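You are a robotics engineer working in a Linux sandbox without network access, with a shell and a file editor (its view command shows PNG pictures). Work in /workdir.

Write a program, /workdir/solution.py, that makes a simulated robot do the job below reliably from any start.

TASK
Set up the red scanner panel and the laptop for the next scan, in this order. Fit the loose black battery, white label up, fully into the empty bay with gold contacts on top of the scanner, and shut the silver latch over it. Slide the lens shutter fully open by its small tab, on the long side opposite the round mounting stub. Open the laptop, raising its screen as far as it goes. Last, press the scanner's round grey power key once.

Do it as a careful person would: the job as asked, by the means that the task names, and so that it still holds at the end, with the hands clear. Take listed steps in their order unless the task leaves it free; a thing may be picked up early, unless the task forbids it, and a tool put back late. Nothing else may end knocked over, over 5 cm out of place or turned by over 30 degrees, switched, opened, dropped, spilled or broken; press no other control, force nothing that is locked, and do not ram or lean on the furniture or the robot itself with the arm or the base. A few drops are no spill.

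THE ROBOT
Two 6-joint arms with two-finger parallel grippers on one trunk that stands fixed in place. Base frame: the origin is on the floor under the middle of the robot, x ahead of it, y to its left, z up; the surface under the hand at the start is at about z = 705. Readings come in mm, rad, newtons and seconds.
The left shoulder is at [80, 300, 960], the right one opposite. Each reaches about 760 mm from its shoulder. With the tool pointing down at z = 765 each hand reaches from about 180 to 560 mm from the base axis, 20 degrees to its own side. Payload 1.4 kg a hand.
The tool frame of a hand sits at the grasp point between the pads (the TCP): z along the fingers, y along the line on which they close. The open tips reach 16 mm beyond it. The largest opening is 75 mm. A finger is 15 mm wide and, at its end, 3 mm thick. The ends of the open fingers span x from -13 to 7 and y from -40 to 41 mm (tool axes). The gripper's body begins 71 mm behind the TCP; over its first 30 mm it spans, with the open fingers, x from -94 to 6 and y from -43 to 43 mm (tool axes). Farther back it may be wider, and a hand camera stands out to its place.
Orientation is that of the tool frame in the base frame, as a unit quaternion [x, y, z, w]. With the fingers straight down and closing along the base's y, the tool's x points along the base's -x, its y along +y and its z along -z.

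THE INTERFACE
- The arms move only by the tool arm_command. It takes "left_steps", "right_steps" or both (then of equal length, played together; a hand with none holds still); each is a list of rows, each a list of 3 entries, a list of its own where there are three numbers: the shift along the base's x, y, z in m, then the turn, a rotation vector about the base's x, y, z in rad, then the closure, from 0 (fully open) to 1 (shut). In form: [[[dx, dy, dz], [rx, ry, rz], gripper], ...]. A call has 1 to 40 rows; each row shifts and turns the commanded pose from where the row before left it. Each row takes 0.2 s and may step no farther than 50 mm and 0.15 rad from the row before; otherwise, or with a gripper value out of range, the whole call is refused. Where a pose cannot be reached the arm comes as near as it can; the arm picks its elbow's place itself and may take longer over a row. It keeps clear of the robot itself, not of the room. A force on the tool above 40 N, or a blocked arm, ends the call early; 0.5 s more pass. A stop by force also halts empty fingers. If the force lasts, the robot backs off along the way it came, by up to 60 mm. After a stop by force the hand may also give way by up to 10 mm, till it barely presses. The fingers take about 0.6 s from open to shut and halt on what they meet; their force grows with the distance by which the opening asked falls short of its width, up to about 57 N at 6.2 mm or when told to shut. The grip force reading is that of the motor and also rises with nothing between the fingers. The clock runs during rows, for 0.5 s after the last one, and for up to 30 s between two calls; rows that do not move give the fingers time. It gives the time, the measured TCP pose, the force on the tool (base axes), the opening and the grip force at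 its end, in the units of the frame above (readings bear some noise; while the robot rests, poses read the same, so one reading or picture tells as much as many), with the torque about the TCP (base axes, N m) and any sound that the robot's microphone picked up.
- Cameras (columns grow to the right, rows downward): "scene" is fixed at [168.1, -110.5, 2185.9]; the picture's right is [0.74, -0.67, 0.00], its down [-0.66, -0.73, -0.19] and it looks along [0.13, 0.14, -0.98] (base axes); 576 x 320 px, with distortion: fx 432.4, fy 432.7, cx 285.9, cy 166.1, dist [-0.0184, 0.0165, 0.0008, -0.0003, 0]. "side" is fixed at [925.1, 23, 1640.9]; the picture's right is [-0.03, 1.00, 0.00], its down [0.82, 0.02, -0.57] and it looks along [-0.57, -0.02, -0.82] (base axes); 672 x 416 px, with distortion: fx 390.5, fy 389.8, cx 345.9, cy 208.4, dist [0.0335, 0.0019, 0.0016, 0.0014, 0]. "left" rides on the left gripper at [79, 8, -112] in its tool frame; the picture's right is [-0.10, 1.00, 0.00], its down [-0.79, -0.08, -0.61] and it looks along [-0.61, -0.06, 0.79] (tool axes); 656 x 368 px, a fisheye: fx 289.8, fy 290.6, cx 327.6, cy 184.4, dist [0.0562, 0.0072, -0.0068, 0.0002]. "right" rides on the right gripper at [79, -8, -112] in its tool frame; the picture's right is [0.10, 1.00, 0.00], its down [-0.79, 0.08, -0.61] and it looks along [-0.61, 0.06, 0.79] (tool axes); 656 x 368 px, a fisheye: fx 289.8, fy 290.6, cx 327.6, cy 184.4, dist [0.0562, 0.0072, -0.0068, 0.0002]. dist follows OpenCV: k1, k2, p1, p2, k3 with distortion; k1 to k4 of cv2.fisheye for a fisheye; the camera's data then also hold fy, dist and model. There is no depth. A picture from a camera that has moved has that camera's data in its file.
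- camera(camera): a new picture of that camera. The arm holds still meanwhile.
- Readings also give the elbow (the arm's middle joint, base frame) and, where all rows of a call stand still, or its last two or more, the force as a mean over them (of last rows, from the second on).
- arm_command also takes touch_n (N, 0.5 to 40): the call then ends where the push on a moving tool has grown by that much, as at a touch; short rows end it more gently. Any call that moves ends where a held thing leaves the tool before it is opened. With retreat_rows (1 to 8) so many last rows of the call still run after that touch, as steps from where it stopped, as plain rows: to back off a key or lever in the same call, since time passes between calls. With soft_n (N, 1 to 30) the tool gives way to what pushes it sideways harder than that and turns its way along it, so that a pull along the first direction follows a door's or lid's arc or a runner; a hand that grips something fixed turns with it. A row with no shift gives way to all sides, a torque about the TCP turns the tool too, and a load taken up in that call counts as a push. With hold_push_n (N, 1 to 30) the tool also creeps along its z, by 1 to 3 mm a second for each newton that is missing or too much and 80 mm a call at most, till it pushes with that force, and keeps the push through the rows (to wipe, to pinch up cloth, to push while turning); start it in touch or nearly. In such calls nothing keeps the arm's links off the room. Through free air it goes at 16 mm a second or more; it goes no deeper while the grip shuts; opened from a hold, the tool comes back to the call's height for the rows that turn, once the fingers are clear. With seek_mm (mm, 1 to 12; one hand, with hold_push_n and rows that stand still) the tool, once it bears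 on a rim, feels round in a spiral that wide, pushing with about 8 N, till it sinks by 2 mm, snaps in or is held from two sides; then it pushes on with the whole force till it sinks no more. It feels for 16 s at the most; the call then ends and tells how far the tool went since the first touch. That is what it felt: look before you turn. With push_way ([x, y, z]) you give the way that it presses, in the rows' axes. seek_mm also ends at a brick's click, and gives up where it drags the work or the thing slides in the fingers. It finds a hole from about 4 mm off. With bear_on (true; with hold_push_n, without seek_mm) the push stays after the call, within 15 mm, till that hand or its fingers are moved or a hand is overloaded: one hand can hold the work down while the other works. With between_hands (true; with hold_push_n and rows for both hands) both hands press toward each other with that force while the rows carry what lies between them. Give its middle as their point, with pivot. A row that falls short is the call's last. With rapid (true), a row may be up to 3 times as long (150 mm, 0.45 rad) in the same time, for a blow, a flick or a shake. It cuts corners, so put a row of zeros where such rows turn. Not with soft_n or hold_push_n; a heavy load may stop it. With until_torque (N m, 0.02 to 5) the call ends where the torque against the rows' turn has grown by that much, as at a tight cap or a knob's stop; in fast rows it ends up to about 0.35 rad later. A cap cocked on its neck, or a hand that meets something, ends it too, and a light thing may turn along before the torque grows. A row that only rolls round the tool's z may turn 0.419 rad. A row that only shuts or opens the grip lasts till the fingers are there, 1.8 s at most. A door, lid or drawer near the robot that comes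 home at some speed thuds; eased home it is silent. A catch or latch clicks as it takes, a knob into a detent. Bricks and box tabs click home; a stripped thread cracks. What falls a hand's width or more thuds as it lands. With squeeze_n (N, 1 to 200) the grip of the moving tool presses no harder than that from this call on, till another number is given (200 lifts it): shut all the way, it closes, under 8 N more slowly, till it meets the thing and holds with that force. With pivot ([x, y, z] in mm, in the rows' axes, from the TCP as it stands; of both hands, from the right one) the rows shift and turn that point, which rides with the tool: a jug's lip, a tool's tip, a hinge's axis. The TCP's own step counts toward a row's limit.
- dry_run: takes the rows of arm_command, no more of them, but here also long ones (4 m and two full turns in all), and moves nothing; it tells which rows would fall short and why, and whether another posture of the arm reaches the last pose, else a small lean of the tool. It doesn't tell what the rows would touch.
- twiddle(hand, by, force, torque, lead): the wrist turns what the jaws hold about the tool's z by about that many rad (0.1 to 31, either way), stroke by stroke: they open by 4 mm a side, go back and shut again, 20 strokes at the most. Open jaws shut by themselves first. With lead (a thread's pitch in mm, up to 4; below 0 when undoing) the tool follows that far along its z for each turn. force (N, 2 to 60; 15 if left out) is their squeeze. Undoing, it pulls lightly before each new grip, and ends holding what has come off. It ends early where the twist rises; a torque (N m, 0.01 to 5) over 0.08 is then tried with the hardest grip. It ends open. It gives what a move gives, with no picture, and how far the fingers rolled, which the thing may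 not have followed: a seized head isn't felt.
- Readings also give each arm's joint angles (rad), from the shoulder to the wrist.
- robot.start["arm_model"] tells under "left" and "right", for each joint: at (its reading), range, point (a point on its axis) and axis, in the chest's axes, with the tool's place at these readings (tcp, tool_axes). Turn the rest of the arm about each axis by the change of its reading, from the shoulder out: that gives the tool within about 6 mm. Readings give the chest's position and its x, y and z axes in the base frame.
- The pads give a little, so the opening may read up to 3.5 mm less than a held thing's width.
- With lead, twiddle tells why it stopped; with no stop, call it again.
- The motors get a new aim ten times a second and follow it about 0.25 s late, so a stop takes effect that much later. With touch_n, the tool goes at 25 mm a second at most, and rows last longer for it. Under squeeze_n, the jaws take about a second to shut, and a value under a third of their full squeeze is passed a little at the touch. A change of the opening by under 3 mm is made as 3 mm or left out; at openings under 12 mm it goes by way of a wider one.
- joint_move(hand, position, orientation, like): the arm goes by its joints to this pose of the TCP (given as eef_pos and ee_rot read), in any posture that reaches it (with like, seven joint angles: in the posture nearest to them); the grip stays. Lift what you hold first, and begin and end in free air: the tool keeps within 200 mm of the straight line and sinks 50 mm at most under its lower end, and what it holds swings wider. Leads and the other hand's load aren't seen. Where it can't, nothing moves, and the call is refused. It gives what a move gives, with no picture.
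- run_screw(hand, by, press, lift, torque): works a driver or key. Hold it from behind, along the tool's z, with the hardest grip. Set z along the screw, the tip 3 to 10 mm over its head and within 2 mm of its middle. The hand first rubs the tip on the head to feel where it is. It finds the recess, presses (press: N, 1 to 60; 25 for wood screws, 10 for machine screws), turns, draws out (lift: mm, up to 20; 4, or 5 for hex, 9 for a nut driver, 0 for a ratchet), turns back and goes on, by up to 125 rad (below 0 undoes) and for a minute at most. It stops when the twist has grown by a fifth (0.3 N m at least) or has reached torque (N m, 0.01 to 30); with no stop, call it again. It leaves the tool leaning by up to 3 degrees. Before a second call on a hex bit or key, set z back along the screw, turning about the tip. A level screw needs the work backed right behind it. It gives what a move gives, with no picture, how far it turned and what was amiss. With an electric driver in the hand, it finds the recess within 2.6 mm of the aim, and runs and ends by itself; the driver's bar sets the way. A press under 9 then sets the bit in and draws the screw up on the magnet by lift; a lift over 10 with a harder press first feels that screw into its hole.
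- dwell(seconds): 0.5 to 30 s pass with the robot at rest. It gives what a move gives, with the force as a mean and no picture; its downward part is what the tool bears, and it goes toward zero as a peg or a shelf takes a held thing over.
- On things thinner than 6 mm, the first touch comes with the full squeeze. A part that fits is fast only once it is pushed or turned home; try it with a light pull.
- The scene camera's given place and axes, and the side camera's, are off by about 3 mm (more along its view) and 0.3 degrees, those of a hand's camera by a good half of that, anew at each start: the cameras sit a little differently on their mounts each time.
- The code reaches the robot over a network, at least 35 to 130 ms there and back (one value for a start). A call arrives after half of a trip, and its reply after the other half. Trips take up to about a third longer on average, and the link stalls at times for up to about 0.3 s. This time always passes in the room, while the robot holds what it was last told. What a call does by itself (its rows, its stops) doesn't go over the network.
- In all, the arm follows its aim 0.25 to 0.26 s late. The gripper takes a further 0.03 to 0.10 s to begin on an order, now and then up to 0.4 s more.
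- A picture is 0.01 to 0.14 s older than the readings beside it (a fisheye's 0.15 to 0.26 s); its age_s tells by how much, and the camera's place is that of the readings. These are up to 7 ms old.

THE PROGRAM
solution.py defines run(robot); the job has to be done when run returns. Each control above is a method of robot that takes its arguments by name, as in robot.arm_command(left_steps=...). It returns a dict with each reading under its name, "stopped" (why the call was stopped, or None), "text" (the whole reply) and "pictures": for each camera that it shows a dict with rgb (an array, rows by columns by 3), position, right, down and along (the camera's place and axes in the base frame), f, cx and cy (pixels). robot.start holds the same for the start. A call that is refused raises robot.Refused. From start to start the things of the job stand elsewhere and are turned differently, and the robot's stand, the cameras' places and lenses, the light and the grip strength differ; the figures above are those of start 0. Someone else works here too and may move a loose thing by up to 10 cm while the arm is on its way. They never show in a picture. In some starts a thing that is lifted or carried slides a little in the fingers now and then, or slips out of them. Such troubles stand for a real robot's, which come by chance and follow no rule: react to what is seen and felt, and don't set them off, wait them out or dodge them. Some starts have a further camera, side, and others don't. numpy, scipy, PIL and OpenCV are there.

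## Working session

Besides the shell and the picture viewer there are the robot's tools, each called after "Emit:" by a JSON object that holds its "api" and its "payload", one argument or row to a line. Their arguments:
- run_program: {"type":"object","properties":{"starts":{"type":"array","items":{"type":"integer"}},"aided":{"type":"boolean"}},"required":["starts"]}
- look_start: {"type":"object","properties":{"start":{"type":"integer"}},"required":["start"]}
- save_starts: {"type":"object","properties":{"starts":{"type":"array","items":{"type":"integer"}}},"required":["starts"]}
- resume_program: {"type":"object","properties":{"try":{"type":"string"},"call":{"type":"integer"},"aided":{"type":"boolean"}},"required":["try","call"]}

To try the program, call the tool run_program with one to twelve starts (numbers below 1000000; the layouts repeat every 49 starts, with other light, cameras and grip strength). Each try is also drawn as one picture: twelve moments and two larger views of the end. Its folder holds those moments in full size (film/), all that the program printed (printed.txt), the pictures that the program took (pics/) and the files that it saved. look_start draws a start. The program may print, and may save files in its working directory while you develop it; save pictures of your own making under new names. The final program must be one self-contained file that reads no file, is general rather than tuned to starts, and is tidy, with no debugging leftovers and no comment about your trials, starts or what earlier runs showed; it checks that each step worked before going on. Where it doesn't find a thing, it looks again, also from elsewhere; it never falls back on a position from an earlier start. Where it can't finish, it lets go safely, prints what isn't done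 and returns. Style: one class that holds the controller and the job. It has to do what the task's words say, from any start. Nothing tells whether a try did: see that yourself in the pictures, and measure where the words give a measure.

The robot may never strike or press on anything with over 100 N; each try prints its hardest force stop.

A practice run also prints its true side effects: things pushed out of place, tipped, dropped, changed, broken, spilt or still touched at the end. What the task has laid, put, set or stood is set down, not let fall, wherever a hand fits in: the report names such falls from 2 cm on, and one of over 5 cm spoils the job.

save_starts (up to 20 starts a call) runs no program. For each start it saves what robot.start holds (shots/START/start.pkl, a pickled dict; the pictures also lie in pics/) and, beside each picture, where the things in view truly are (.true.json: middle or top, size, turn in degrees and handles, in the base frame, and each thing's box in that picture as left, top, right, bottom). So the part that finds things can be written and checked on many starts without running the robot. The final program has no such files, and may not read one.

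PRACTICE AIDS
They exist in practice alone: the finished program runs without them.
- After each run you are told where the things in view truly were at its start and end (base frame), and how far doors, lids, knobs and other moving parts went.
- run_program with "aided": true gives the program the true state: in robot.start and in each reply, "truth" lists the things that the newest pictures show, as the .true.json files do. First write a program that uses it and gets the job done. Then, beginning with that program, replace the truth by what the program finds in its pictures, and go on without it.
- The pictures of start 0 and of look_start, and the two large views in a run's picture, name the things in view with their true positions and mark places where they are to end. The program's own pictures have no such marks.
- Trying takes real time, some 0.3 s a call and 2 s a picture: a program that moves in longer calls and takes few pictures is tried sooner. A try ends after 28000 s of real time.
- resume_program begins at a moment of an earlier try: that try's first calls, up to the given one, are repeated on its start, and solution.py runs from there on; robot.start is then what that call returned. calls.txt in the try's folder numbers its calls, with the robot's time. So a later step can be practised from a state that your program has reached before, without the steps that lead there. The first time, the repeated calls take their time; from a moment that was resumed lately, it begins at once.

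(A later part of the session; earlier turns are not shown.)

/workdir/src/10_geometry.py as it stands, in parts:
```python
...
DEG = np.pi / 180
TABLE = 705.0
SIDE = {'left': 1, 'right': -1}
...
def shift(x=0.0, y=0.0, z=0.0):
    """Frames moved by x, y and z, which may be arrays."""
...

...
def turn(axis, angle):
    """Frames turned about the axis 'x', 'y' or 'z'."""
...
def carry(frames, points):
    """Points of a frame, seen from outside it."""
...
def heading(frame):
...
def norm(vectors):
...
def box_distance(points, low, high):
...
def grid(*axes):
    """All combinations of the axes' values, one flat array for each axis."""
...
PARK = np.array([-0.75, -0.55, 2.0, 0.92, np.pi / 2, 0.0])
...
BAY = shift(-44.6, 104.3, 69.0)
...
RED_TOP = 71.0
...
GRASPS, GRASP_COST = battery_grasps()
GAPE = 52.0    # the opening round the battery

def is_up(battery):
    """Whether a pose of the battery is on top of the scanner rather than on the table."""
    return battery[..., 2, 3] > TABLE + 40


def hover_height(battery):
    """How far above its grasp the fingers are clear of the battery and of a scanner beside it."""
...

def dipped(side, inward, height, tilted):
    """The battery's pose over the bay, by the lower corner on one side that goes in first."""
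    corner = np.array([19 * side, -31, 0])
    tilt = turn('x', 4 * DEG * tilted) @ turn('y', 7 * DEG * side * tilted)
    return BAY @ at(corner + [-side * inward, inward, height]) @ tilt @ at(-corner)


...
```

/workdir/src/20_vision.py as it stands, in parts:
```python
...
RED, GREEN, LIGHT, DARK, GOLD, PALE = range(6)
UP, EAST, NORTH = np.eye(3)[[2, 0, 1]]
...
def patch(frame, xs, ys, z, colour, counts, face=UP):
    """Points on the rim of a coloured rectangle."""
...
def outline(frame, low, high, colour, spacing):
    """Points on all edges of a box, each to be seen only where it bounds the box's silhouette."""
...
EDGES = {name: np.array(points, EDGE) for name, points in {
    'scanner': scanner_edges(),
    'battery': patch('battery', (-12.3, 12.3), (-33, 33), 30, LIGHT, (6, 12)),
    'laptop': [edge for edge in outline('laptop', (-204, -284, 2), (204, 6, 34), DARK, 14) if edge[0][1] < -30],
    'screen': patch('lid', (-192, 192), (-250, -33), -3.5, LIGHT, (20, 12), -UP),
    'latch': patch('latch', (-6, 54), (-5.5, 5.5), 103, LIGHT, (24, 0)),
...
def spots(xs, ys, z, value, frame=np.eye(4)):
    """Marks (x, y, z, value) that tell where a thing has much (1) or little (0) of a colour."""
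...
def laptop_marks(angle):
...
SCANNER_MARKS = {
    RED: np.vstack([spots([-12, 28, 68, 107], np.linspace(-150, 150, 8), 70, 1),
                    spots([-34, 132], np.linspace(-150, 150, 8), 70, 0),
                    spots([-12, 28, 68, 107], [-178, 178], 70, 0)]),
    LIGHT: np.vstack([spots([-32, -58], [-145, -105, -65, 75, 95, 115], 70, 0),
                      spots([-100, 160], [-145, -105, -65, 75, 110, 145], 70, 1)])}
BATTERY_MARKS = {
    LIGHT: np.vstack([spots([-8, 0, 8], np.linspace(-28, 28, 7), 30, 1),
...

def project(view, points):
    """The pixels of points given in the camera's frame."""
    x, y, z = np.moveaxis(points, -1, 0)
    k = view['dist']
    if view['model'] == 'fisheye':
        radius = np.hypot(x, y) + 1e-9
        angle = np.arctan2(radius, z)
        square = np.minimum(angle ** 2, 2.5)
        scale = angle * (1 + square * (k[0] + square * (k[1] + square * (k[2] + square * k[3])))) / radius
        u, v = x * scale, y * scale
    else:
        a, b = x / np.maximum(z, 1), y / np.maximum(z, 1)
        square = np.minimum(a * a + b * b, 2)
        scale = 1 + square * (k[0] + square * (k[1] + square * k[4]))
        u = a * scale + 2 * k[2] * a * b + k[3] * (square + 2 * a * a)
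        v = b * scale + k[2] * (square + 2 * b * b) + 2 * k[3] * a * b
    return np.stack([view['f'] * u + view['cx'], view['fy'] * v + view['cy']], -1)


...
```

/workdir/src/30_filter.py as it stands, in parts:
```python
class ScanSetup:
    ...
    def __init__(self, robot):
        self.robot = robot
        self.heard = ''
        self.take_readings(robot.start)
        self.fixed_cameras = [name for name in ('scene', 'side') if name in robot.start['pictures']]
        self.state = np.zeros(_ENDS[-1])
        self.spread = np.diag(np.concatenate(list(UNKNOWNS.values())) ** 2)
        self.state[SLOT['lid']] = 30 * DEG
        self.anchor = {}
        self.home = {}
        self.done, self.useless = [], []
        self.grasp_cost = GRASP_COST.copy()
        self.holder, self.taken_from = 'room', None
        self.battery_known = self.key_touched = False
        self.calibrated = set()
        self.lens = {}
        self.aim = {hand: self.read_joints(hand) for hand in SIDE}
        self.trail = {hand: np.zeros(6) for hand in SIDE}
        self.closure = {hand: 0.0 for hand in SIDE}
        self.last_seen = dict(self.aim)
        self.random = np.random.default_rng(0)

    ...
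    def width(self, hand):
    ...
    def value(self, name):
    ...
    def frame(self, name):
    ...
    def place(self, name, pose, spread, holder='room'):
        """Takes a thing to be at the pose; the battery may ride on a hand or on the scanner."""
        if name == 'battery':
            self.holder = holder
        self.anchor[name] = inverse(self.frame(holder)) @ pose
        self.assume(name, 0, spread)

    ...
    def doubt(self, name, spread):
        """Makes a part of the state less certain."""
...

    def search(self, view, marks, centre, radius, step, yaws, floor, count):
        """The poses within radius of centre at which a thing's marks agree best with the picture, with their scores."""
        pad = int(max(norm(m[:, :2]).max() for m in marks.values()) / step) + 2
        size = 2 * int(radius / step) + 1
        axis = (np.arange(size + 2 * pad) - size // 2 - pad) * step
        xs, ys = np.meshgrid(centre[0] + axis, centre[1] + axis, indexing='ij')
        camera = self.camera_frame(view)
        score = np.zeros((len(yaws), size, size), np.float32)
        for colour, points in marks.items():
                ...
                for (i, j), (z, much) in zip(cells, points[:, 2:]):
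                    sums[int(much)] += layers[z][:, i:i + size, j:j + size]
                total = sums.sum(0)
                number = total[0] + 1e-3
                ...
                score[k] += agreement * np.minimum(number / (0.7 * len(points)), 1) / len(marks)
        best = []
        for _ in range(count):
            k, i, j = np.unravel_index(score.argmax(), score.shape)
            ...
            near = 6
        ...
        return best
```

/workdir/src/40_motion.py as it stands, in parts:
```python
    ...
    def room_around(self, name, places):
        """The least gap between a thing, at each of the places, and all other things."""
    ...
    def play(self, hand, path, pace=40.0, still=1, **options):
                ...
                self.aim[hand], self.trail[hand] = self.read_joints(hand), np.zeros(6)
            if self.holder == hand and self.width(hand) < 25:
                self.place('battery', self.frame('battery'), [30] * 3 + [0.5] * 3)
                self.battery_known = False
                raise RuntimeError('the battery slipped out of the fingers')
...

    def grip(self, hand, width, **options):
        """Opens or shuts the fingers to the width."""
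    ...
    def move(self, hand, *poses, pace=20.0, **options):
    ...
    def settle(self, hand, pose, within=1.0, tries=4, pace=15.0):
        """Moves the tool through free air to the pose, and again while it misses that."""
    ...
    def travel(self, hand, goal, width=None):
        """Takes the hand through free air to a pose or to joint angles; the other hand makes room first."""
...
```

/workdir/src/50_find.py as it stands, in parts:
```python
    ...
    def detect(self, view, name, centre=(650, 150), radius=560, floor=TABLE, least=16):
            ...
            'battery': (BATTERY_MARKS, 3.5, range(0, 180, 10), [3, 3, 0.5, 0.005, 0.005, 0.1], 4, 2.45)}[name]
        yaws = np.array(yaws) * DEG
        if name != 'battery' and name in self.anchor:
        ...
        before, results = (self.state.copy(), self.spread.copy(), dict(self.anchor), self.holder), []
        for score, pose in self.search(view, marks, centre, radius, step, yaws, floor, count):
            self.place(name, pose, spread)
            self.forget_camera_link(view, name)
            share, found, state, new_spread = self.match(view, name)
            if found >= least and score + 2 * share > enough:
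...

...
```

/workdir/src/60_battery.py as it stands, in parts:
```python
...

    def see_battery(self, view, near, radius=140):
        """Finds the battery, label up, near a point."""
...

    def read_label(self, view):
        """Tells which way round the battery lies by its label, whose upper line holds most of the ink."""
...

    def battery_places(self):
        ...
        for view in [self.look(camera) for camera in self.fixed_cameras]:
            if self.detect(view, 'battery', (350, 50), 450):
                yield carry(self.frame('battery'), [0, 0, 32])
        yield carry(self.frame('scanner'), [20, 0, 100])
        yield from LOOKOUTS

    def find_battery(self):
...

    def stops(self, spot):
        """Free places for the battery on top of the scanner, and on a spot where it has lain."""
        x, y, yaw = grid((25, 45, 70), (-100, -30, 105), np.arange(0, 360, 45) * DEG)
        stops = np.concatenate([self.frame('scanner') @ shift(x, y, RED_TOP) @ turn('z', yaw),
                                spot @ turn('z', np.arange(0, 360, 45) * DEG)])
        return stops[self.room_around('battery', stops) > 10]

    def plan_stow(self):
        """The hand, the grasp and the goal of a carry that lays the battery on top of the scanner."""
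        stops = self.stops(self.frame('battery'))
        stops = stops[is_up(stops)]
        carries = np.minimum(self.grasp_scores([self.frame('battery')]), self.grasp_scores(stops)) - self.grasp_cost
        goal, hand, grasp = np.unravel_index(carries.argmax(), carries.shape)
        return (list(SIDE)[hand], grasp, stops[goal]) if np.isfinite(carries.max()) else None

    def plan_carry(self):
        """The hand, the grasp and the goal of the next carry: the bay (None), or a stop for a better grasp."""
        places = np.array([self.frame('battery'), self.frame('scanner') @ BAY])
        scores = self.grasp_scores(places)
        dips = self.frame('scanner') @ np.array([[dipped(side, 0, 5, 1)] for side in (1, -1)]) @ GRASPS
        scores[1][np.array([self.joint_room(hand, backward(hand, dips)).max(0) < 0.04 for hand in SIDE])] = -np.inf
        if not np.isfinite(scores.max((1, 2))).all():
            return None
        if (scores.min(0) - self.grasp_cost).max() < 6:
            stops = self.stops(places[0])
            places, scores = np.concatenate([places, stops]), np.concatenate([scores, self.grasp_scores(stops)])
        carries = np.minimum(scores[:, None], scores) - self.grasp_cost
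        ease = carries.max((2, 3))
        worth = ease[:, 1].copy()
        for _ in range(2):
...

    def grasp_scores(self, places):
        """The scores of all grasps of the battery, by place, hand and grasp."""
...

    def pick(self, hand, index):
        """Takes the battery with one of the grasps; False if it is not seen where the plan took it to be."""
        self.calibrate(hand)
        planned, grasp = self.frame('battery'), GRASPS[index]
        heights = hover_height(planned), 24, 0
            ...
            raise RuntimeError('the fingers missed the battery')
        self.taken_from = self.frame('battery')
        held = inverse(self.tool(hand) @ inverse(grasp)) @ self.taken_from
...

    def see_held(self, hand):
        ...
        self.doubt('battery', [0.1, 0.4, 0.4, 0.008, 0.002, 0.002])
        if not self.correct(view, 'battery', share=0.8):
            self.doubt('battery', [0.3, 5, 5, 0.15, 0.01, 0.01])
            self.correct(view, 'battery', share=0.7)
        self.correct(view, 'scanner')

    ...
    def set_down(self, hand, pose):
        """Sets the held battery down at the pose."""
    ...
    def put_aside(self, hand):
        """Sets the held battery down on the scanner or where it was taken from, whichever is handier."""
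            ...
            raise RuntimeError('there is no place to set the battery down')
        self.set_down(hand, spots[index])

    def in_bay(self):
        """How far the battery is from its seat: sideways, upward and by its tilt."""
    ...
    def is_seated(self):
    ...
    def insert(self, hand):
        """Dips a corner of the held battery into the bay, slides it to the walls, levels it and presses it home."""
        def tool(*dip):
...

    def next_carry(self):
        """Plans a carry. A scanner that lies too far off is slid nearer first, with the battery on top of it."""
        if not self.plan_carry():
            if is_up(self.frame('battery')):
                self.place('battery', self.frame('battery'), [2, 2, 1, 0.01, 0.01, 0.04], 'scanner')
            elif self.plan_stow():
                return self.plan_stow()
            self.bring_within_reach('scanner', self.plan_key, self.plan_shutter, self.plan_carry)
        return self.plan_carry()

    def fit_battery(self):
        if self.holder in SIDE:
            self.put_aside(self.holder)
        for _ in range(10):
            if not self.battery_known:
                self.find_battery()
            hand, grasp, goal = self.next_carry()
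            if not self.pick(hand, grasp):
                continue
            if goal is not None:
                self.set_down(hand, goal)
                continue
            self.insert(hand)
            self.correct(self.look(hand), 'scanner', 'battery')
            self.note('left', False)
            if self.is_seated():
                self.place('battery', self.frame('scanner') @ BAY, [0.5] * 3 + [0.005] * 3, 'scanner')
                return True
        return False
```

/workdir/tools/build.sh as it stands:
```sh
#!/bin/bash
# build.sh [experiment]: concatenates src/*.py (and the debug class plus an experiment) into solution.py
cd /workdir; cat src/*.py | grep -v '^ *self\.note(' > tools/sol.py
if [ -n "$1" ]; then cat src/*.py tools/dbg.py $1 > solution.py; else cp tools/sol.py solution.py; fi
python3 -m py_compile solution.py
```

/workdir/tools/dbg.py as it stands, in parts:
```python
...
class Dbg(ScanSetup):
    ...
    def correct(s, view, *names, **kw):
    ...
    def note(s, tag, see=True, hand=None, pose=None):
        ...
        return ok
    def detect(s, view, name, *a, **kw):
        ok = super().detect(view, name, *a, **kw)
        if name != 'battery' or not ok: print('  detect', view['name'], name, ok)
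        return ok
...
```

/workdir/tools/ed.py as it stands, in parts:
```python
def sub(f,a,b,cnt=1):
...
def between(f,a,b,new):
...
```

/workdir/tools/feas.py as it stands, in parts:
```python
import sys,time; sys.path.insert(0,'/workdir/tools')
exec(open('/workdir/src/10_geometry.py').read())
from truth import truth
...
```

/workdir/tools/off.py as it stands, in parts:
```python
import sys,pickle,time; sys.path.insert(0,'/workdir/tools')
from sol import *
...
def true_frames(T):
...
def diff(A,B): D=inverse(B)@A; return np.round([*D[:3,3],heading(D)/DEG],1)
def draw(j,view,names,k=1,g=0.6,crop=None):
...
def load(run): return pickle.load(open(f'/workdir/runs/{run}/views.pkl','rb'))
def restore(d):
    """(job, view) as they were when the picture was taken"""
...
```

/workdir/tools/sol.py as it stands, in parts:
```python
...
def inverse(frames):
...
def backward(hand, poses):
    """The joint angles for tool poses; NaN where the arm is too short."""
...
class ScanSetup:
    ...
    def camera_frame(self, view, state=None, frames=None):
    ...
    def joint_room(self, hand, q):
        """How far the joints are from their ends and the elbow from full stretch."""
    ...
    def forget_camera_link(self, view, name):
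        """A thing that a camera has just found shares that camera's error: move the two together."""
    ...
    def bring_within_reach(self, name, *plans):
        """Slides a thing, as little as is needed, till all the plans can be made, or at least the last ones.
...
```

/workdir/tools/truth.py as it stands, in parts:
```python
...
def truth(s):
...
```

View /workdir/v/a.png

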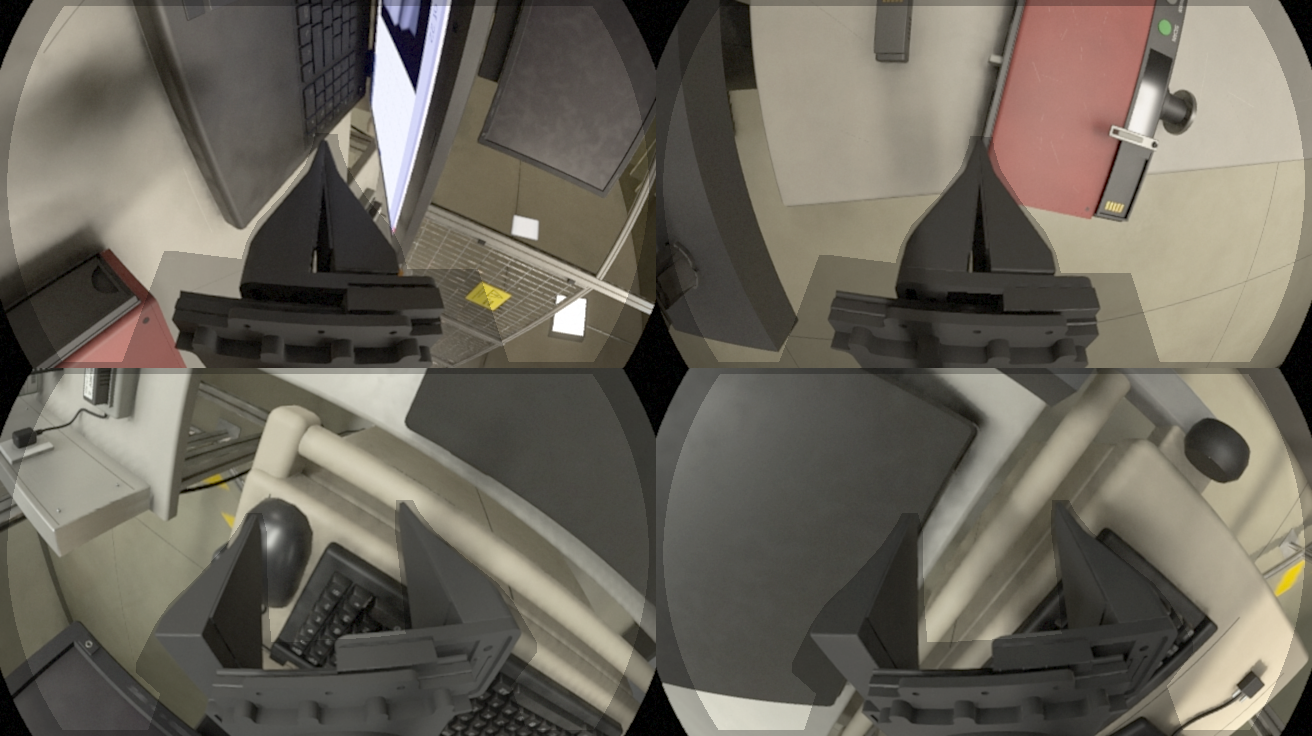

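```bash
cd /workdir; tools/py <<'EOF'
import json
R=[]
for s in range(49):
    F=true_frames(s); R.append([s,*F['battery'][:2,3],*(inverse(F['scanner'])@F['battery'])[:2,3],*F['scanner'][:2,3]])
R=np.array(R); print(np.round(R.min(0)),np.round(R.max(0)))
print(np.round(R[np.argsort(R[:,2])][:,:3]).astype(int).tolist())
for s in (0,3,8,14,17):
    T=truth(s); print(s,[(n,np.round(t.get('centre',t.get('top',[0,0,0]))).astype(int).tolist(),np.round(t.get('size',[0])).astype(int).tolist()) for n,t in T.items() if not any(w in n for w in ('scanner','laptop','latch','shutter'))])
EOF
```

```text
[   0.  212. -150. -333. -358.  286. -233.] [ 48. 495. 354. 393. 380. 727. 154.]
[[8, 350, -150], [29, 450, -150], [18, 450, -150], [17, 350, -150], [27, 450, -150], [47, 450, -150], [36, 350, -150], [34, 350, -150], [3, 495, 141], [28, 300, 150], [11, 250, 150], [44, 300, 150], [42, 300, 150], [6, 300, 150], [9, 300, 200], [13, 300, 200], [31, 300, 200], [26, 300, 200], [21, 300, 200], [25, 300, 200], [10, 300, 200], [23, 300, 200], [16, 300, 200], [20, 300, 200], [35, 300, 200], [38, 300, 200], [40, 300, 200], [15, 300, 200], [7, 250, 200], [5, 250, 200], [1, 300, 200], [0, 300, 200], [43, 250, 200], [41, 250, 200], [46, 300, 200], [48, 300, 200], [37, 300, 250], [4, 250, 250], [12, 300, 250], [2, 300, 250], [14, 212, 283], [30, 212, 283], [19, 212, 283], [24, 212, 283], [39, 212, 283], [33, 212, 283], [22, 300, 300], [45, 300, 300], [32, 212, 354]]
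0 [('battery pack', [300, 200, 720], [38, 84, 30])]
3 [('battery pack', [495, 141, 720], [38, 84, 30])]
8 [('battery pack', [350, -150, 720], [38, 84, 30]), ('keyboard enter key', [481, 575, 807], [0]), ('keyboard', [407, 588, 798], [410, 148, 27]), ('computer mouse', [651, 563, 802], [66, 112, 33]), ('monitor', [461, 769, 1022], [617, 220, 475])]
14 [('battery pack', [212, 283, 720], [38, 84, 30])]
17 [('battery pack', [350, -150, 720], [38, 84, 30]), ('keyboard enter key', [481, 575, 807], [0]), ('keyboard', [407, 588, 798], [410, 148, 27]), ('computer mouse', [651, 563, 802], [66, 112, 33]), ('monitor', [461, 769, 1022], [617, 220, 475])]
```

```bash
cd /workdir; cat > /tmp/e8.py <<'EOF'
import sys; sys.path.insert(0,'/workdir/tools')
from ed import *
# looks
sub('20_vision.py','''    'battery': patch('battery', (-12.3, 12.3), (-33, 33), 30, LIGHT, (6, 12)),
''','''    'label': patch('battery', (-12.3, 12.3), (-33, 33), 30, LIGHT, (6, 12)),
    'back': outline('battery', (-19, -42, 0), (19, 42, 30), DARK, 6),
    'side': outline('battery', (-15, -42, 0), (15, 42, 38), DARK, 6),
''')
sub('20_vision.py','''BATTERY_MARKS = {''','''LABEL_MARKS = {''')
sub('20_vision.py','''

def project(view''','''BLOCK_MARKS = {
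    LIGHT: np.vstack([spots([-10, 0, 10], np.linspace(-36, 36, 7), 30, 0),
                      spots([-31, 31], np.linspace(-36, 36, 7), 15, 1), spots([-10, 0, 10], [-54, 54], 15, 1)])}


def project(view''')
sub('30_filter.py','self.battery_known = self.key_touched = False','self.face, self.key_touched = None, False')
sub('30_filter.py','def search(self, view, marks, centre, radius, step, yaws, floor, count):','def search(self, view, name, marks, centre, radius, step, yaws, floor, count):')
sub('30_filter.py','''        best = []
''','''        if name == 'battery':
            score *= self.may_lie(np.stack([xs, ys, np.full_like(xs, floor)], -1)[pad:-pad, pad:-pad])
        best = []
''')
sub('30_filter.py','''    def search(self''','''    def may_lie(self, points):
        """Whether the battery could lie at the points: on the scanner, or on the table beside the other things."""
        frames = self.frames()
        gaps = {part: box_distance(carry(inverse(frames[name]), points - 10 * UP), np.subtract(low, 20 * UP), high)
                for part, name, low, high in PARTS if name in ('scanner', 'laptop') and name in frames}
        on_scanner, beside = np.minimum(gaps['scanner'], gaps['strip']) == 0, np.min(list(gaps.values()), 0) > 8
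        return np.where(points[..., 2] > TABLE + 55, on_scanner, beside & (np.abs(points[..., 1]) < 460))

    def search(self''')
between('50_find.py','    def detect(','        yaws = np.array(yaws) * DEG','''    def detect(self, view, look, centre=(650, 150), radius=560, floor=TABLE, least=16):
        """Searches a picture for a thing, or a face of the battery, on the floor height within radius of centre."""
        name, flat = EDGES[look]['frame'][0], [3, 3, 0.5, 0.005, 0.005, 0.1]
        marks, step, yaws, spread, count, enough = {
            'scanner': (SCANNER_MARKS, 10, range(0, 360, 6), [8, 8, 1, 0, 0, 0.06], 4, 2.15),
            'laptop': (laptop_marks(self.value('lid')), 12, range(0, 360, 6), [15, 15, 1, 0, 0, 0.08], 1, 2.1),
            'label': (LABEL_MARKS, 3.5, range(0, 180, 10), flat, 4, 2.45),
            'back': (BLOCK_MARKS, 3.5, range(0, 180, 10), flat, 3, 2.4),
            'side': (BLOCK_MARKS, 3.5, range(0, 180, 10), flat, 3, 2.4)}[look]
''')
sub('50_find.py','self.search(view, marks,','self.search(view, name, marks,')
sub('50_find.py','= self.match(view, name)','= self.match(view, look)')
sub('40_motion.py','''self.width(hand) < 25:''','''self.width(hand) < 20:''')
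sub('40_motion.py','''self.battery_known = False''','''self.face = None''')
sub('10_geometry.py','battery[..., 2, 3] > TABLE + 40','battery[..., 2, 3] > TABLE + 55')
sub('10_geometry.py','''def dipped(''','''def rolled(places, angle):
    """The battery's poses after a turn about its long axis."""
    return places @ shift(z=15) @ turn('y', angle) @ shift(z=-15)


def dipped(''')
between('60_battery.py','    def see_battery(','    def read_label(','''    def faces(self):
        """The faces that the battery may show upward: any, once it has been moved."""
        return ['label'] if self.taken_from is None else ['label', 'back', 'side']

    def see_battery(self, view, near, radius=140):
        """Finds the battery near a point, and which face of it is up."""
        floors = (TABLE + RED_TOP, TABLE) if near[2] > TABLE + 55 else (TABLE, TABLE + RED_TOP)
        self.face = next((face for face in self.faces() for floor in floors
                          if self.detect(view, face, near[:2], radius, floor)), None)
        if self.face == 'label':
            self.read_label(view)
        return self.face

''')
sub('60_battery.py','''            if self.detect(view, 'battery', (350, 50), 450):
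                yield carry(self.frame('battery'), [0, 0, 32])
''','''            for face in self.faces():
                if self.detect(view, face, (400, 50), 420):
                    yield carry(self.frame('battery'), [0, 0, 32])
''')
between('60_battery.py','    def stops(','    def plan_carry(','''    def stops(self, spot):
        """Free places for the battery on top of the scanner, and on a spot of the table where it has lain."""
        x, y, yaw = grid((25, 45, 70), (-100, -30, 105), np.arange(0, 360, 45) * DEG)
        stops = self.frame('scanner') @ shift(x, y, RED_TOP) @ turn('z', yaw)
        if not is_up(spot):
            stops = np.concatenate([stops, shift(*spot[:2, 3], TABLE) @ turn('z', heading(spot) + yaw[:8])])
        return stops[self.room_around('battery', stops) > 10]

    def plan_move(self, goals, worth=np.inf):
        """The hand, the grasp and the goal of the best carry to one of the goals, which may differ in worth."""
        carries = np.minimum(self.grasp_scores([self.frame('battery')]), self.grasp_scores(goals)) - self.grasp_cost
        carries = np.minimum(carries, np.reshape(worth, (-1, 1, 1)) + 0.1 * carries)
        goal, hand, grasp = np.unravel_index(carries.argmax(), carries.shape)
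        return (list(SIDE)[hand], grasp, goals[goal]) if np.isfinite(carries.max()) else None

    def plan_stow(self):
        """A carry that lays the battery on top of the scanner."""
        return self.plan_move(self.stops(self.frame('scanner') @ BAY))

    def plan_righting(self):
        """A carry that stands a tipped battery on its end, or that lays it down again from there."""
        stops = self.stops(self.frame('battery'))
        if self.face == 'end':
            return self.plan_move(stops)
        ends = np.concatenate([stops @ shift(z=42) @ turn('x', side * np.pi / 2) @ shift(z=-15) for side in (1, -1)])
        onward = np.minimum(self.grasp_scores(rolled(ends, ROLL[self.face])), self.grasp_scores(stops).max(0))
        return self.plan_move(ends, (onward - self.grasp_cost).max((1, 2)))

''')
sub('10_geometry.py','''GAPE = 52.0 ''','''ROLL = {'back': np.pi, 'side': np.pi / 2}    # how far a battery that shows these faces is turned over
GAPE = 52.0 ''')
between('60_battery.py','''        planned, grasp = self.frame('battery'), GRASPS[index]''','''        self.taken_from = self.frame''','''        planned, face, grasp = self.frame('battery'), self.face, GRASPS[index]
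        heights = hover_height(planned), 24, 0
        self.travel(hand, shift(z=heights[0]) @ planned @ grasp, GAPE)
        for above, below in zip(heights, heights[1:]):
            self.follow_battery(self.look(hand))
            change = inverse(planned) @ self.frame('battery')
            if self.face != face or norm(change[:2, 3]) > 15 or abs(heading(change)) > 10 * DEG:
                self.grasp_cost[norm(GRASPS[:, :3, 2] - grasp[:3, 2]) < 0.01] += 3 * (not self.face)
                self.move(hand, shift(z=heights[0] - above + 10) @ self.tool(hand))
                return False
            pose = self.frame('battery') @ grasp
            self.settle(hand, shift(z=above) @ pose, 2.5, 2)
            self.settle(hand, shift(z=below) @ pose, 1.5, 3)
        self.grip(hand, 0)
        if not (33 if face == 'label' else 24) < self.width(hand) < 42:
            self.face = None
            raise RuntimeError('the fingers missed the battery')
        if face in ROLL:
            self.face = 'back' if self.width(hand) > 33 else 'side'
''')
sub('60_battery.py','''    def pick(self''','''    def follow_battery(self, view):
        """Corrects the battery's place by a hand that hovers over it; searches for it if it is not there."""
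        self.correct(view, 'scanner')
        self.doubt('battery', [2, 2, 0, 0, 0, 0.03] if self.face != 'end' else [1, 0, 1, 0, 0.02, 0])
        if self.face == 'end':
            self.correct(view, 'back', share=0.8)
        elif not self.correct(view, self.face, share=0.85, least=24 if self.face == 'label' else 16):
            self.see_battery(view, self.frame('battery')[:3, 3])
        elif self.face == 'label':
            self.read_label(view)

    def pick(self''')
sub('60_battery.py','''        if not self.correct(view, 'battery', share=0.8):
            self.doubt('battery', [0.3, 5, 5, 0.15, 0.01, 0.01])
            self.correct(view, 'battery', share=0.7)
''','''        if self.face == 'label' and not self.correct(view, 'label', share=0.8):
            self.doubt('battery', [0.3, 5, 5, 0.15, 0.01, 0.01])
            self.correct(view, 'label', share=0.7)
''')
sub('60_battery.py','''        self.set_down(hand, spots[index])
''','''        self.set_down(hand, spots[index])
        self.face = None
''')
between('60_battery.py','    def next_carry(',None,'''    def next_carry(self):
        """Plans a carry. A scanner that lies too far off is slid nearer first, with the battery on top of it."""
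        if self.face != 'label':
            return self.plan_righting()
        if not self.plan_carry():
            if is_up(self.frame('battery')):
                self.place('battery', self.frame('battery'), [2, 2, 1, 0.01, 0.01, 0.04], 'scanner')
            elif self.plan_stow():
                return self.plan_stow()
            self.bring_within_reach('scanner', self.plan_key, self.plan_shutter, self.plan_carry)
        return self.plan_carry()

    def shift_battery(self, hand, goal):
        """Sets the held battery down on its way. One that has been stood up is next taken from its label's side."""
        self.set_down(hand, goal)
        if self.face in ROLL:
            self.place('battery', rolled(self.frame('battery'), ROLL[self.face]), [2, 1, 2, 0.01, 0.04, 0.01])
            self.face = 'end'
        elif self.face == 'end':
            self.face = None

    def fit_battery(self):
        if self.holder in SIDE:
            self.put_aside(self.holder)
        for _ in range(14):
            if not self.face:
                self.find_battery()
            plan = self.next_carry()
            if not plan:
                self.face = None
                raise RuntimeError('the battery is out of reach')
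            hand, grasp, goal = plan
            if not self.pick(hand, grasp):
                continue
            if goal is not None:
                self.shift_battery(hand, goal)
                continue
            self.insert(hand)
            self.correct(self.look(hand), 'scanner', 'label')
            self.note('left', False)
            if self.is_seated():
                self.place('battery', self.frame('scanner') @ BAY, [0.5] * 3 + [0.005] * 3, 'scanner')
                return True
        return False
''')
EOF
cp -r src /tmp/src_before_righting; python3 /tmp/e8.py; grep -n "battery_known\|'battery', share\|EDGES\['battery'\]" src/*.py tools/dbg.py; sed -i "s/if name != 'battery' or not ok: print/if name != 'label' or not ok: print/" tools/dbg.py; tools/build.sh; cat > /tmp/t.py <<'EOF'
V=load('040_start232')
for k in range(13,42):
    j,v=restore(V[k]); j.face=None
    if v['name'] in SIDE: j.correct(v,'scanner')
    o='%d %s'%(k,v['name'])
    for look in ('label','back','side'):
        j1,_=restore(V[k]); j1.state,j1.spread=j.state.copy(),j.spread.copy()
        t=time.time()
        R=[]
        m0=j1.match
        def match(*a): r=m0(*a); R.append('%.2f/%d'%r[:2]); return r
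        s0=j1.search
        def search(*a): r=s0(*a); R.append(str([(round(s,2),np.int32(p[:2,3]).tolist()) for s,p in r[:2]])); return r
        j1.match=match; j1.search=search
        ok=j1.detect(v,look,(400,50),420)
        if ok or look!='label': o+=' | %s %s %s'%(look,ok,' '.join(R[(look=='side'):-1]))
    print(o)
EOF
tools/py < /tmp/t.py
```

```text
13 scene | back True [(0.78, [347, -72]), (0.77, [666, 435])] 0.84/42 0.40/19 | side False 0.64/21 0.47/15
14 side | back True [(0.85, [358, -69]), (0.81, [64, -156])] 0.84/42 0.00/0 | side False 0.62/20 0.14/2
15 right | back True [(0.97, [354, -76]), (0.97, [354, -76])] 0.94/33 0.94/33 | side True 0.95/21 0.95/21
16 scene | back False [(0.78, [344, -76]), (0.76, [662, 438])] 0.80/40 0.36/18 | side False 0.61/20 0.50/16
17 side | label True [(0.89, [214, 410]), (0.71, [298, 414])] 0.79/27 0.63/17 0.67/24 | back True [(0.84, [358, -69]), (0.81, [64, -156])] 0.84/42 0.00/0 | side False 0.62/20 0.14/2
18 left | back False [(0.77, [652, 431]), (0.72, [270, 431])] 0.70/35 0.57/13 | side False 0.50/16 0.48/10
19 left | back False [(0.71, [169, 428]), (0.63, [190, 431])] 0.35/12 0.26/13 | side True 0.30/11 0.40/12
20 right | back True [(0.96, [358, -79]), (0.95, [358, -76])] 0.73/24 0.67/22 | side True 0.90/19 0.90/19
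21 right | back False [(0.92, [505, 1]), (0.77, [522, 22])] 0.29/6 0.13/4 | side False 0.00/0 0.10/2
22 right | back False [(0.64, [274, 85]), (0.62, [274, 106])] 0.37/18 0.20/9 | side False 0.12/4 0.09/3
23 right | back False [(0.71, [123, -55]), (0.71, [193, -310])] 0.39/14 0.43/16 | side False 0.31/11 0.16/6
24 right | back True [(0.96, [361, -69]), (0.95, [358, -69])] 0.82/41 0.82/41 | side True 0.72/23 0.72/23
25 right | back False [(0.77, [743, 459]), (0.75, [718, 435])] 0.61/30 0.44/22 | side False 0.58/18 0.58/18
26 right | label True [(0.8, [134, 22]), (0.74, [575, -335])] 0.94/17 0.38/9 0.38/13 | back False [(0.71, [158, -205]), (0.7, [162, -205])] 0.16/8 0.34/17 | side False 0.17/6 0.22/8
27 scene | back False [(0.78, [344, -72]), (0.77, [207, 442])] 0.78/39 0.34/16 | side False 0.61/20 0.64/21
28 side | label True [(0.89, [214, 410]), (0.71, [295, 414])] 0.79/27 0.69/20 0.69/25 | back True [(0.83, [358, -69]), (0.82, [64, -167])] 0.84/42 0.00/0 | side False 0.62/20 0.07/1
29 scene | back True [(0.78, [344, -72]), (0.77, [211, 442])] 0.82/41 0.31/15 | side False 0.61/20 0.57/20
30 side | label True [(0.89, [214, 410]), (0.7, [295, 414])] 0.79/27 0.69/20 0.63/19 | back True [(0.84, [358, -69]), (0.82, [64, -156])] 0.84/42 0.00/0 | side False 0.62/20 0.07/1
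31 left | back False [(0.71, [172, 428]), (0.65, [193, 428])] 0.42/14 0.25/10 | side False 0.40/10 0.42/14
32 scene | back False [(0.78, [344, -72]), (0.77, [207, 442])] 0.76/38 0.32/12 | side False 0.58/19 0.79/19
33 side | label True [(0.89, [214, 410]), (0.7, [291, 414])] 0.79/27 0.64/18 0.53/16 | back True [(0.84, [358, -69]), (0.82, [64, -156])] 0.84/42 0.00/0 | side False 0.62/20 0.14/2
34 left | back False [(0.78, [652, 431]), (0.75, [687, 431])] 0.72/36 0.30/15 | side False 0.22/7 0.41/13
35 left | back True [(0.7, [169, 428]), (0.63, [193, 344])] 0.23/7 0.89/17 | side False 0.42/15 0.73/22
36 right | back False [(0.96, [358, -79]), (0.92, [361, -76])] 0.66/21 0.66/21 | side True 0.95/20 0.95/20
37 right | back False [(0.86, [505, 1]), (0.77, [519, 15])] 0.40/8 0.29/10 | side False 0.00/0 0.12/2
38 right | back False [(0.64, [274, 88]), (0.61, [274, 106])] 0.27/13 0.18/8 | side False 0.09/3 0.06/2
39 right | back False [(0.72, [197, -310]), (0.71, [123, -55])] 0.47/18 0.42/15 | side False 0.16/6 0.32/12
40 right | back True [(0.96, [361, -65]), (0.96, [358, -69])] 0.74/37 0.70/35 | side False 0.69/22 0.72/23
41 right | back False [(0.77, [739, 459]), (0.75, [715, 431])] 0.52/22 0.51/22 | side False 0.52/15 0.63/19
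```

```bash
cd /workdir; sed -i "s/outline('battery', (-15, -42, 0), (15, 42, 38)/outline('battery', (-15, -42, 2), (15, 42, 38)/" src/20_vision.py; tools/build.sh; tools/py <<'EOF'
print(sorted(set(round((inverse(F['laptop'])@F['battery'])[1,3]) for F in map(true_frames,range(49))))[-5:])
V=load('040_start232'); ims=[]
for k in (15,20,24,36):
    row=[]
    for look in ('back','side'):
        j,v=restore(V[k]); j.face=None; j.correct(v,'scanner')
        sc,pose=j.search(v,'battery',BLOCK_MARKS,(400,50),420,3.5,np.arange(0,180,10)*DEG,TABLE,1)[0]
        j.place('battery',pose,[3,3,.5,.005,.005,.1]); j.forget_camera_link(v,'battery'); m=j.match(v,look); j.state=m[2]; print(k,look,m[:2],diff(j.frame('battery'),np.eye(4)))
        c=project(v,carry(inverse(j.camera_frame(v))@j.frame('battery'),[0,0,15])); im=draw(j,v,[look],k=3)
        row.append(cv2.getRectSubPix(im,(330,330),(c[0]*3,c[1]*3)))
    ims.append(np.vstack(row))
cv2.imwrite('/workdir/v/a.png',np.hstack(ims))
EOF
```

```text
[-549, -548]
15 back (np.float64(0.9428571428571428), 33) [356.9 -71.9 704.9  -8.2]
15 side (np.float64(0.7142857142857143), 25) [360.7 -74.2 705.   -8.8]
20 back (np.float64(0.7272727272727273), 24) [356.4 -74.9 705.   -7.4]
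20 side (np.float64(0.9696969696969697), 32) [361.4 -75.7 705.   -8. ]
24 back (np.float64(0.82), 41) [355.1 -73.4 704.9 170. ]
24 side (np.float64(0.6304347826086957), 29) [362.3 -71.7 705.1 173. ]
36 back (np.float64(0.65625), 21) [357.3 -74.8 705.   -7.7]
36 side (np.float64(0.96875), 31) [361.9 -75.6 705.   -7.9]
```

View /workdir/v/a.png

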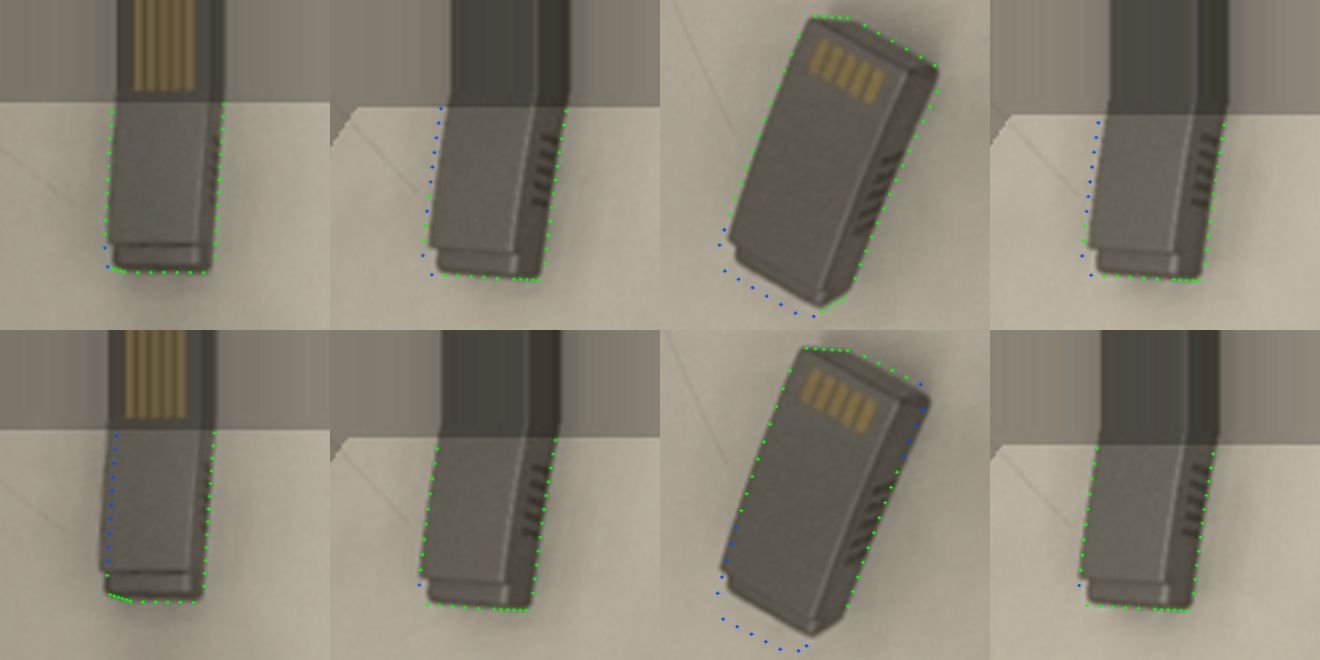

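```bash
cd /workdir; cat > /tmp/e9.py <<'EOF'
import sys; sys.path.insert(0,'/workdir/tools')
from ed import *
between('20_vision.py',"    'back': outline","    'laptop': [edge","""    'block': outline('battery', (-17.5, -41, 2), (17.5, 41, 31), DARK, 6),
""")
sub('50_find.py',"""            'back': (BLOCK_MARKS, 3.5, range(0, 180, 10), flat, 3, 2.4),
            'side': (BLOCK_MARKS, 3.5, range(0, 180, 10), flat, 3, 2.4)}[look]""","""            'block': (BLOCK_MARKS, 3.5, range(0, 180, 10), flat, 3, 2.1)}[look]""")
sub('10_geometry.py','''ROLL = {'back': np.pi, 'side': np.pi / 2}    # how far a battery that shows these faces is turned over
''','')
between('60_battery.py','    def faces(','    def read_label(','''    def faces(self):
        """How the battery may look from above: once it has been moved, it may be tipped and a mere dark block."""
        return ['label'] + ['block'] * (self.taken_from is not None)

    def see_battery(self, view, near, radius=140):
        """Finds the battery near a point."""
        floors = (TABLE + RED_TOP, TABLE) if near[2] > TABLE + 55 else (TABLE, TABLE + RED_TOP)
        self.face = next((face for face in self.faces() for floor in floors
                          if self.detect(view, face, near[:2], radius, floor)), None)
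        if self.face == 'label':
            self.read_label(view)
        return self.face

''')
sub('60_battery.py','''        onward = np.minimum(self.grasp_scores(rolled(ends, ROLL[self.face])), self.grasp_scores(stops).max(0))
        return self.plan_move(ends, (onward - self.grasp_cost).max((1, 2)))
''','''        laid = self.grasp_scores(stops).max(0)
        onward = [np.minimum(self.grasp_scores(rolled(ends, angle)), laid).max((1, 2)) for angle in (np.pi, np.pi / 2)]
        return self.plan_move(ends, np.min(onward, 0))
''')
between('60_battery.py','''        if self.face == 'end':
            self.correct(view, 'back\'''','    def pick(','''        if self.face == 'label' and self.correct(view, 'label', share=0.85, least=24):
            self.read_label(view)
        elif (self.face == 'label' or not self.correct(view, 'block', share=0.55)) and self.face != 'end':
            self.see_battery(view, self.frame('battery')[:3, 3])

''')
sub('60_battery.py','''        if face in ROLL:
            self.face = 'back' if self.width(hand) > 33 else 'side'
''','')
between('60_battery.py','    def shift_battery(','    def fit_battery(','''    def shift_battery(self, hand, goal):
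        """Sets the held battery down on its way. A tipped one is stood up, to be taken next from another side."""
        was_on_its_back = self.width(hand) > 32
        self.set_down(hand, goal)
        if self.face == 'block':
            self.place('battery', rolled(self.frame('battery'), np.pi if was_on_its_back else np.pi / 2),
                       [2, 1, 2, 0.01, 0.04, 0.01])
        self.face = {'label': 'label', 'block': 'end', 'end': None}[self.face]

''')
between('30_filter.py','    def may_lie(','    def search(','''    def may_lie(self, points):
        """Whether the battery could lie at the points: on the scanner, or beside it and in front of the laptop."""
        frames = self.frames()
        gaps = {part: box_distance(carry(inverse(frames[name]), points - 10 * UP), np.subtract(low, 20 * UP), high)
                for part, name, low, high in PARTS if name in ('scanner', 'laptop')}
        beside = (np.min(list(gaps.values()), 0) > 8) & (carry(inverse(frames['laptop']), points)[..., 1] < -150)
        return np.where(points[..., 2] > TABLE + 55, np.minimum(gaps['scanner'], gaps['strip']) == 0, beside)

''')
EOF
python3 /tmp/e9.py; tools/build.sh; sed -i "s/for look in ('label','back','side')/for look in ('label','block')/; s/R\[(look=='side'):-1\]/R/" /tmp/t.py; tools/py < /tmp/t.py | cut -c1-150; tools/py <<'EOF'
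V=load('040_start232')
j,v=restore(V[15]); j.face=None; j.correct(v,'scanner'); print(j.see_battery(v,np.array([400,-100,800])))
for h in SIDE: j.read[h]=PARK.copy()
t=time.time(); p=j.plan_righting(); print(time.time()-t,p[0],np.arcsin(-GRASPS[p[1]][2,0])/DEG,GRASPS[p[1]][:3,3],np.round(p[2],1))
for a in (np.pi,np.pi/2):
    j.place('battery',rolled(p[2],a),[1]*6); j.face='end'
    t=time.time(); r=j.plan_righting(); print(time.time()-t,r[0],np.arcsin(-GRASPS[r[1]][2,0])/DEG,GRASPS[r[1]][:3,3],np.round(r[2],1))
EOF
```

```text
13 scene | block False [(0.78, [347, -72]), (0.73, [442, -223])] 0.61/27 0.59/26 0.59/26
14 side | block True [(0.85, [358, -69]), (0.81, [64, -156])] 0.89/39 0.00/0 0.00/0
15 right | block True [(0.97, [354, -76]), (0.97, [354, -76])] 1.00/32 0.97/31 0.45/20
16 scene | block False [(0.78, [344, -76]), (0.74, [442, -223])] 0.61/27 0.52/23 0.48/21
17 side | block True [(0.84, [358, -69]), (0.81, [64, -156])] 0.89/39 0.00/0 0.00/0
18 left | block False [(0.0, [-20, -370]), (0.0, [-20, -349])] 0.00/0 0.00/0 0.00/0
19 left | block False [(0.32, [820, 169]), (0.31, [792, 197])] 0.00/0 0.00/0 0.00/0
20 right | block True [(0.96, [358, -79]), (0.95, [358, -76])] 0.97/29 0.97/29 0.38/11
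21 right | block False [(0.92, [505, 1]), (0.77, [522, 22])] 0.37/7 0.11/3 0.31/8
22 right | block False [(0.64, [274, 85]), (0.62, [274, 106])] 0.43/19 0.25/11 0.27/12
23 right | block False [(0.71, [123, -55]), (0.71, [193, -310])] 0.41/13 0.44/15 0.45/14
24 right | block True [(0.96, [361, -69]), (0.95, [358, -69])] 0.84/37 0.84/37 0.62/26
25 right | block False [(0.67, [515, -6]), (0.67, [442, 88])] 0.25/7 0.16/7 0.11/5
26 right | label True [(0.8, [134, 22]), (0.74, [575, -335])] 0.94/17 0.38/9 0.38/13 0.53/19 | block False [(0.71, [158, -205]), (0.7, [162, -205])] 0
27 scene | block False [(0.78, [344, -72]), (0.74, [442, -223])] 0.57/25 0.48/21 0.55/24
28 side | block True [(0.83, [358, -69]), (0.82, [64, -167])] 0.89/39 0.00/0 0.00/0
29 scene | block False [(0.78, [344, -72]), (0.74, [456, -181])] 0.57/25 0.36/16 0.48/21
30 side | block True [(0.84, [358, -69]), (0.82, [64, -156])] 0.89/39 0.00/0 0.00/0
31 left | block False [(0.32, [820, 169]), (0.31, [788, 200])] 0.00/0 0.00/0 0.00/0
32 scene | block True [(0.78, [344, -72]), (0.73, [442, -223])] 0.61/27 0.48/21 0.73/32
33 side | block True [(0.84, [358, -69]), (0.82, [64, -156])] 0.89/39 0.00/0 0.00/0
34 left | block False [(0.0, [-20, -370]), (0.0, [-20, -349])] 0.00/0 0.00/0 0.00/0
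35 left | block False [(0.32, [820, 172]), (0.32, [792, 200])] 0.00/0 0.00/0 0.00/0
36 right | block True [(0.96, [358, -79]), (0.92, [361, -76])] 0.97/28 0.97/28 0.21/6
37 right | block False [(0.86, [505, 1]), (0.77, [519, 15])] 0.44/8 0.27/8 0.17/4
38 right | block False [(0.64, [274, 88]), (0.61, [274, 106])] 0.25/11 0.20/9 0.07/3
39 right | block False [(0.72, [197, -310]), (0.71, [123, -55])] 0.46/16 0.44/14 0.48/14
40 right | block True [(0.96, [361, -65]), (0.96, [358, -69])] 0.84/37 0.84/37 0.55/24
41 right | block False [(0.69, [515, 1]), (0.67, [442, 64])] 0.28/8 0.03/1 0.14/6
blockTraceback (most recent call last):
  File "<stdin>", line 5, in <module>
TypeError: 'NoneType' object is not subscriptable
```

```bash
cd /workdir; cat > /tmp/t2.py <<'EOF'
V=load('040_start232')
j,v=restore(V[15]); j.face=None; j.correct(v,'scanner'); print(j.see_battery(v,np.array([400,-100,800])))
for h in SIDE: j.read[h]=PARK.copy()
pitch=np.round(np.arcsin(-GRASPS[:,2,0])/DEG)
def show(tag,s):
    print(tag,{int(p):np.isfinite(s[...,pitch==p]).sum((0,2)).tolist() for p in sorted(set(pitch))})
show('here',j.grasp_scores([j.frame('battery')]))
stops=j.stops(j.frame('battery')); print(len(stops)); show('stops',j.grasp_scores(stops))
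ends = np.concatenate([stops @ shift(z=42) @ turn('x', side * np.pi / 2) @ shift(z=-15) for side in (1, -1)])
t=time.time(); show('ends',j.grasp_scores(ends)); print(time.time()-t)
e=ends[len(stops)-1]; P=e@GRASPS
for hand in SIDE:
    q=backward(hand,P); print(hand,(j.joint_room(hand,q)>0.05).sum())
EOF
tools/py < /tmp/t2.py
```

```text
block
here {-30: [0, 3], -20: [0, 5], -10: [1, 5], 0: [4, 5], 10: [5, 5], 20: [5, 5], 30: [5, 5], 40: [5, 5]}
76
stops {-30: [20, 76], -20: [20, 104], -10: [22, 132], 0: [42, 180], 10: [50, 200], 20: [50, 226], 30: [52, 266], 40: [82, 310]}
ends {-30: [150, 240], -20: [154, 180], -10: [126, 144], 0: [44, 24], 10: [0, 8], 20: [0, 12], 30: [2, 22], 40: [4, 38]}
0.5246367454528809
left 0
right 0
```

```bash
cd /workdir; cat >> /tmp/t2.py <<'EOF'
laid=j.grasp_scores(stops).max(0); first=np.minimum(j.grasp_scores([j.frame('battery')]),j.grasp_scores(ends)).max((1,2))
print('first',np.isfinite(first).sum())
for a in (np.pi,np.pi/2,-np.pi/2):
    o=np.minimum(j.grasp_scores(rolled(ends,a)),laid).max((1,2)); print(a,np.isfinite(o).sum(),np.isfinite(o+first).sum(),np.minimum(o,first).max())
    for k in np.flatnonzero(np.isfinite(o+first))[:4]: print('   ',np.round(ends[k][:3,3]),np.round(ends[k][:3,2],1),round(first[k],1),round(o[k],1))
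EOF
tools/py < /tmp/t2.py | tail -18
```

```text
76
stops {-30: [20, 76], -20: [20, 104], -10: [22, 132], 0: [42, 180], 10: [50, 200], 20: [50, 226], 30: [52, 266], 40: [82, 310]}
ends {-30: [150, 240], -20: [154, 180], -10: [126, 144], 0: [44, 24], 10: [0, 8], 20: [0, 12], 30: [2, 22], 40: [4, 38]}
0.5072979927062988
left 0
right 0
first 40
3.141592653589793 76 0 -inf
1.5707963267948966 76 23 13.999999999999943
    [ 603. -127.  817.] [-0.9  0.3  0. ] 10.1 14.0
    [ 553. -264.  817.] [-0.5  0.9  0. ] 14.3 14.0
    [ 561. -255.  817.] [-0.9  0.3  0. ] 10.1 14.6
    [606. -54. 817.] [-0.9  0.3  0. ] 10.1 14.0
-1.5707963267948966 76 15 14.648172926942472
    [ 532. -230.  817.] [-0.3 -0.9 -0. ] 14.6 14.8
    [581. -35. 817.] [-0.9 -0.5  0. ] 6.9 14.0
    [ 560. -101.  817.] [-0.9 -0.5  0. ] 8.4 14.8
    [ 509. -222.  817.] [-0.3 -0.9 -0. ] 14.6 14.8
```

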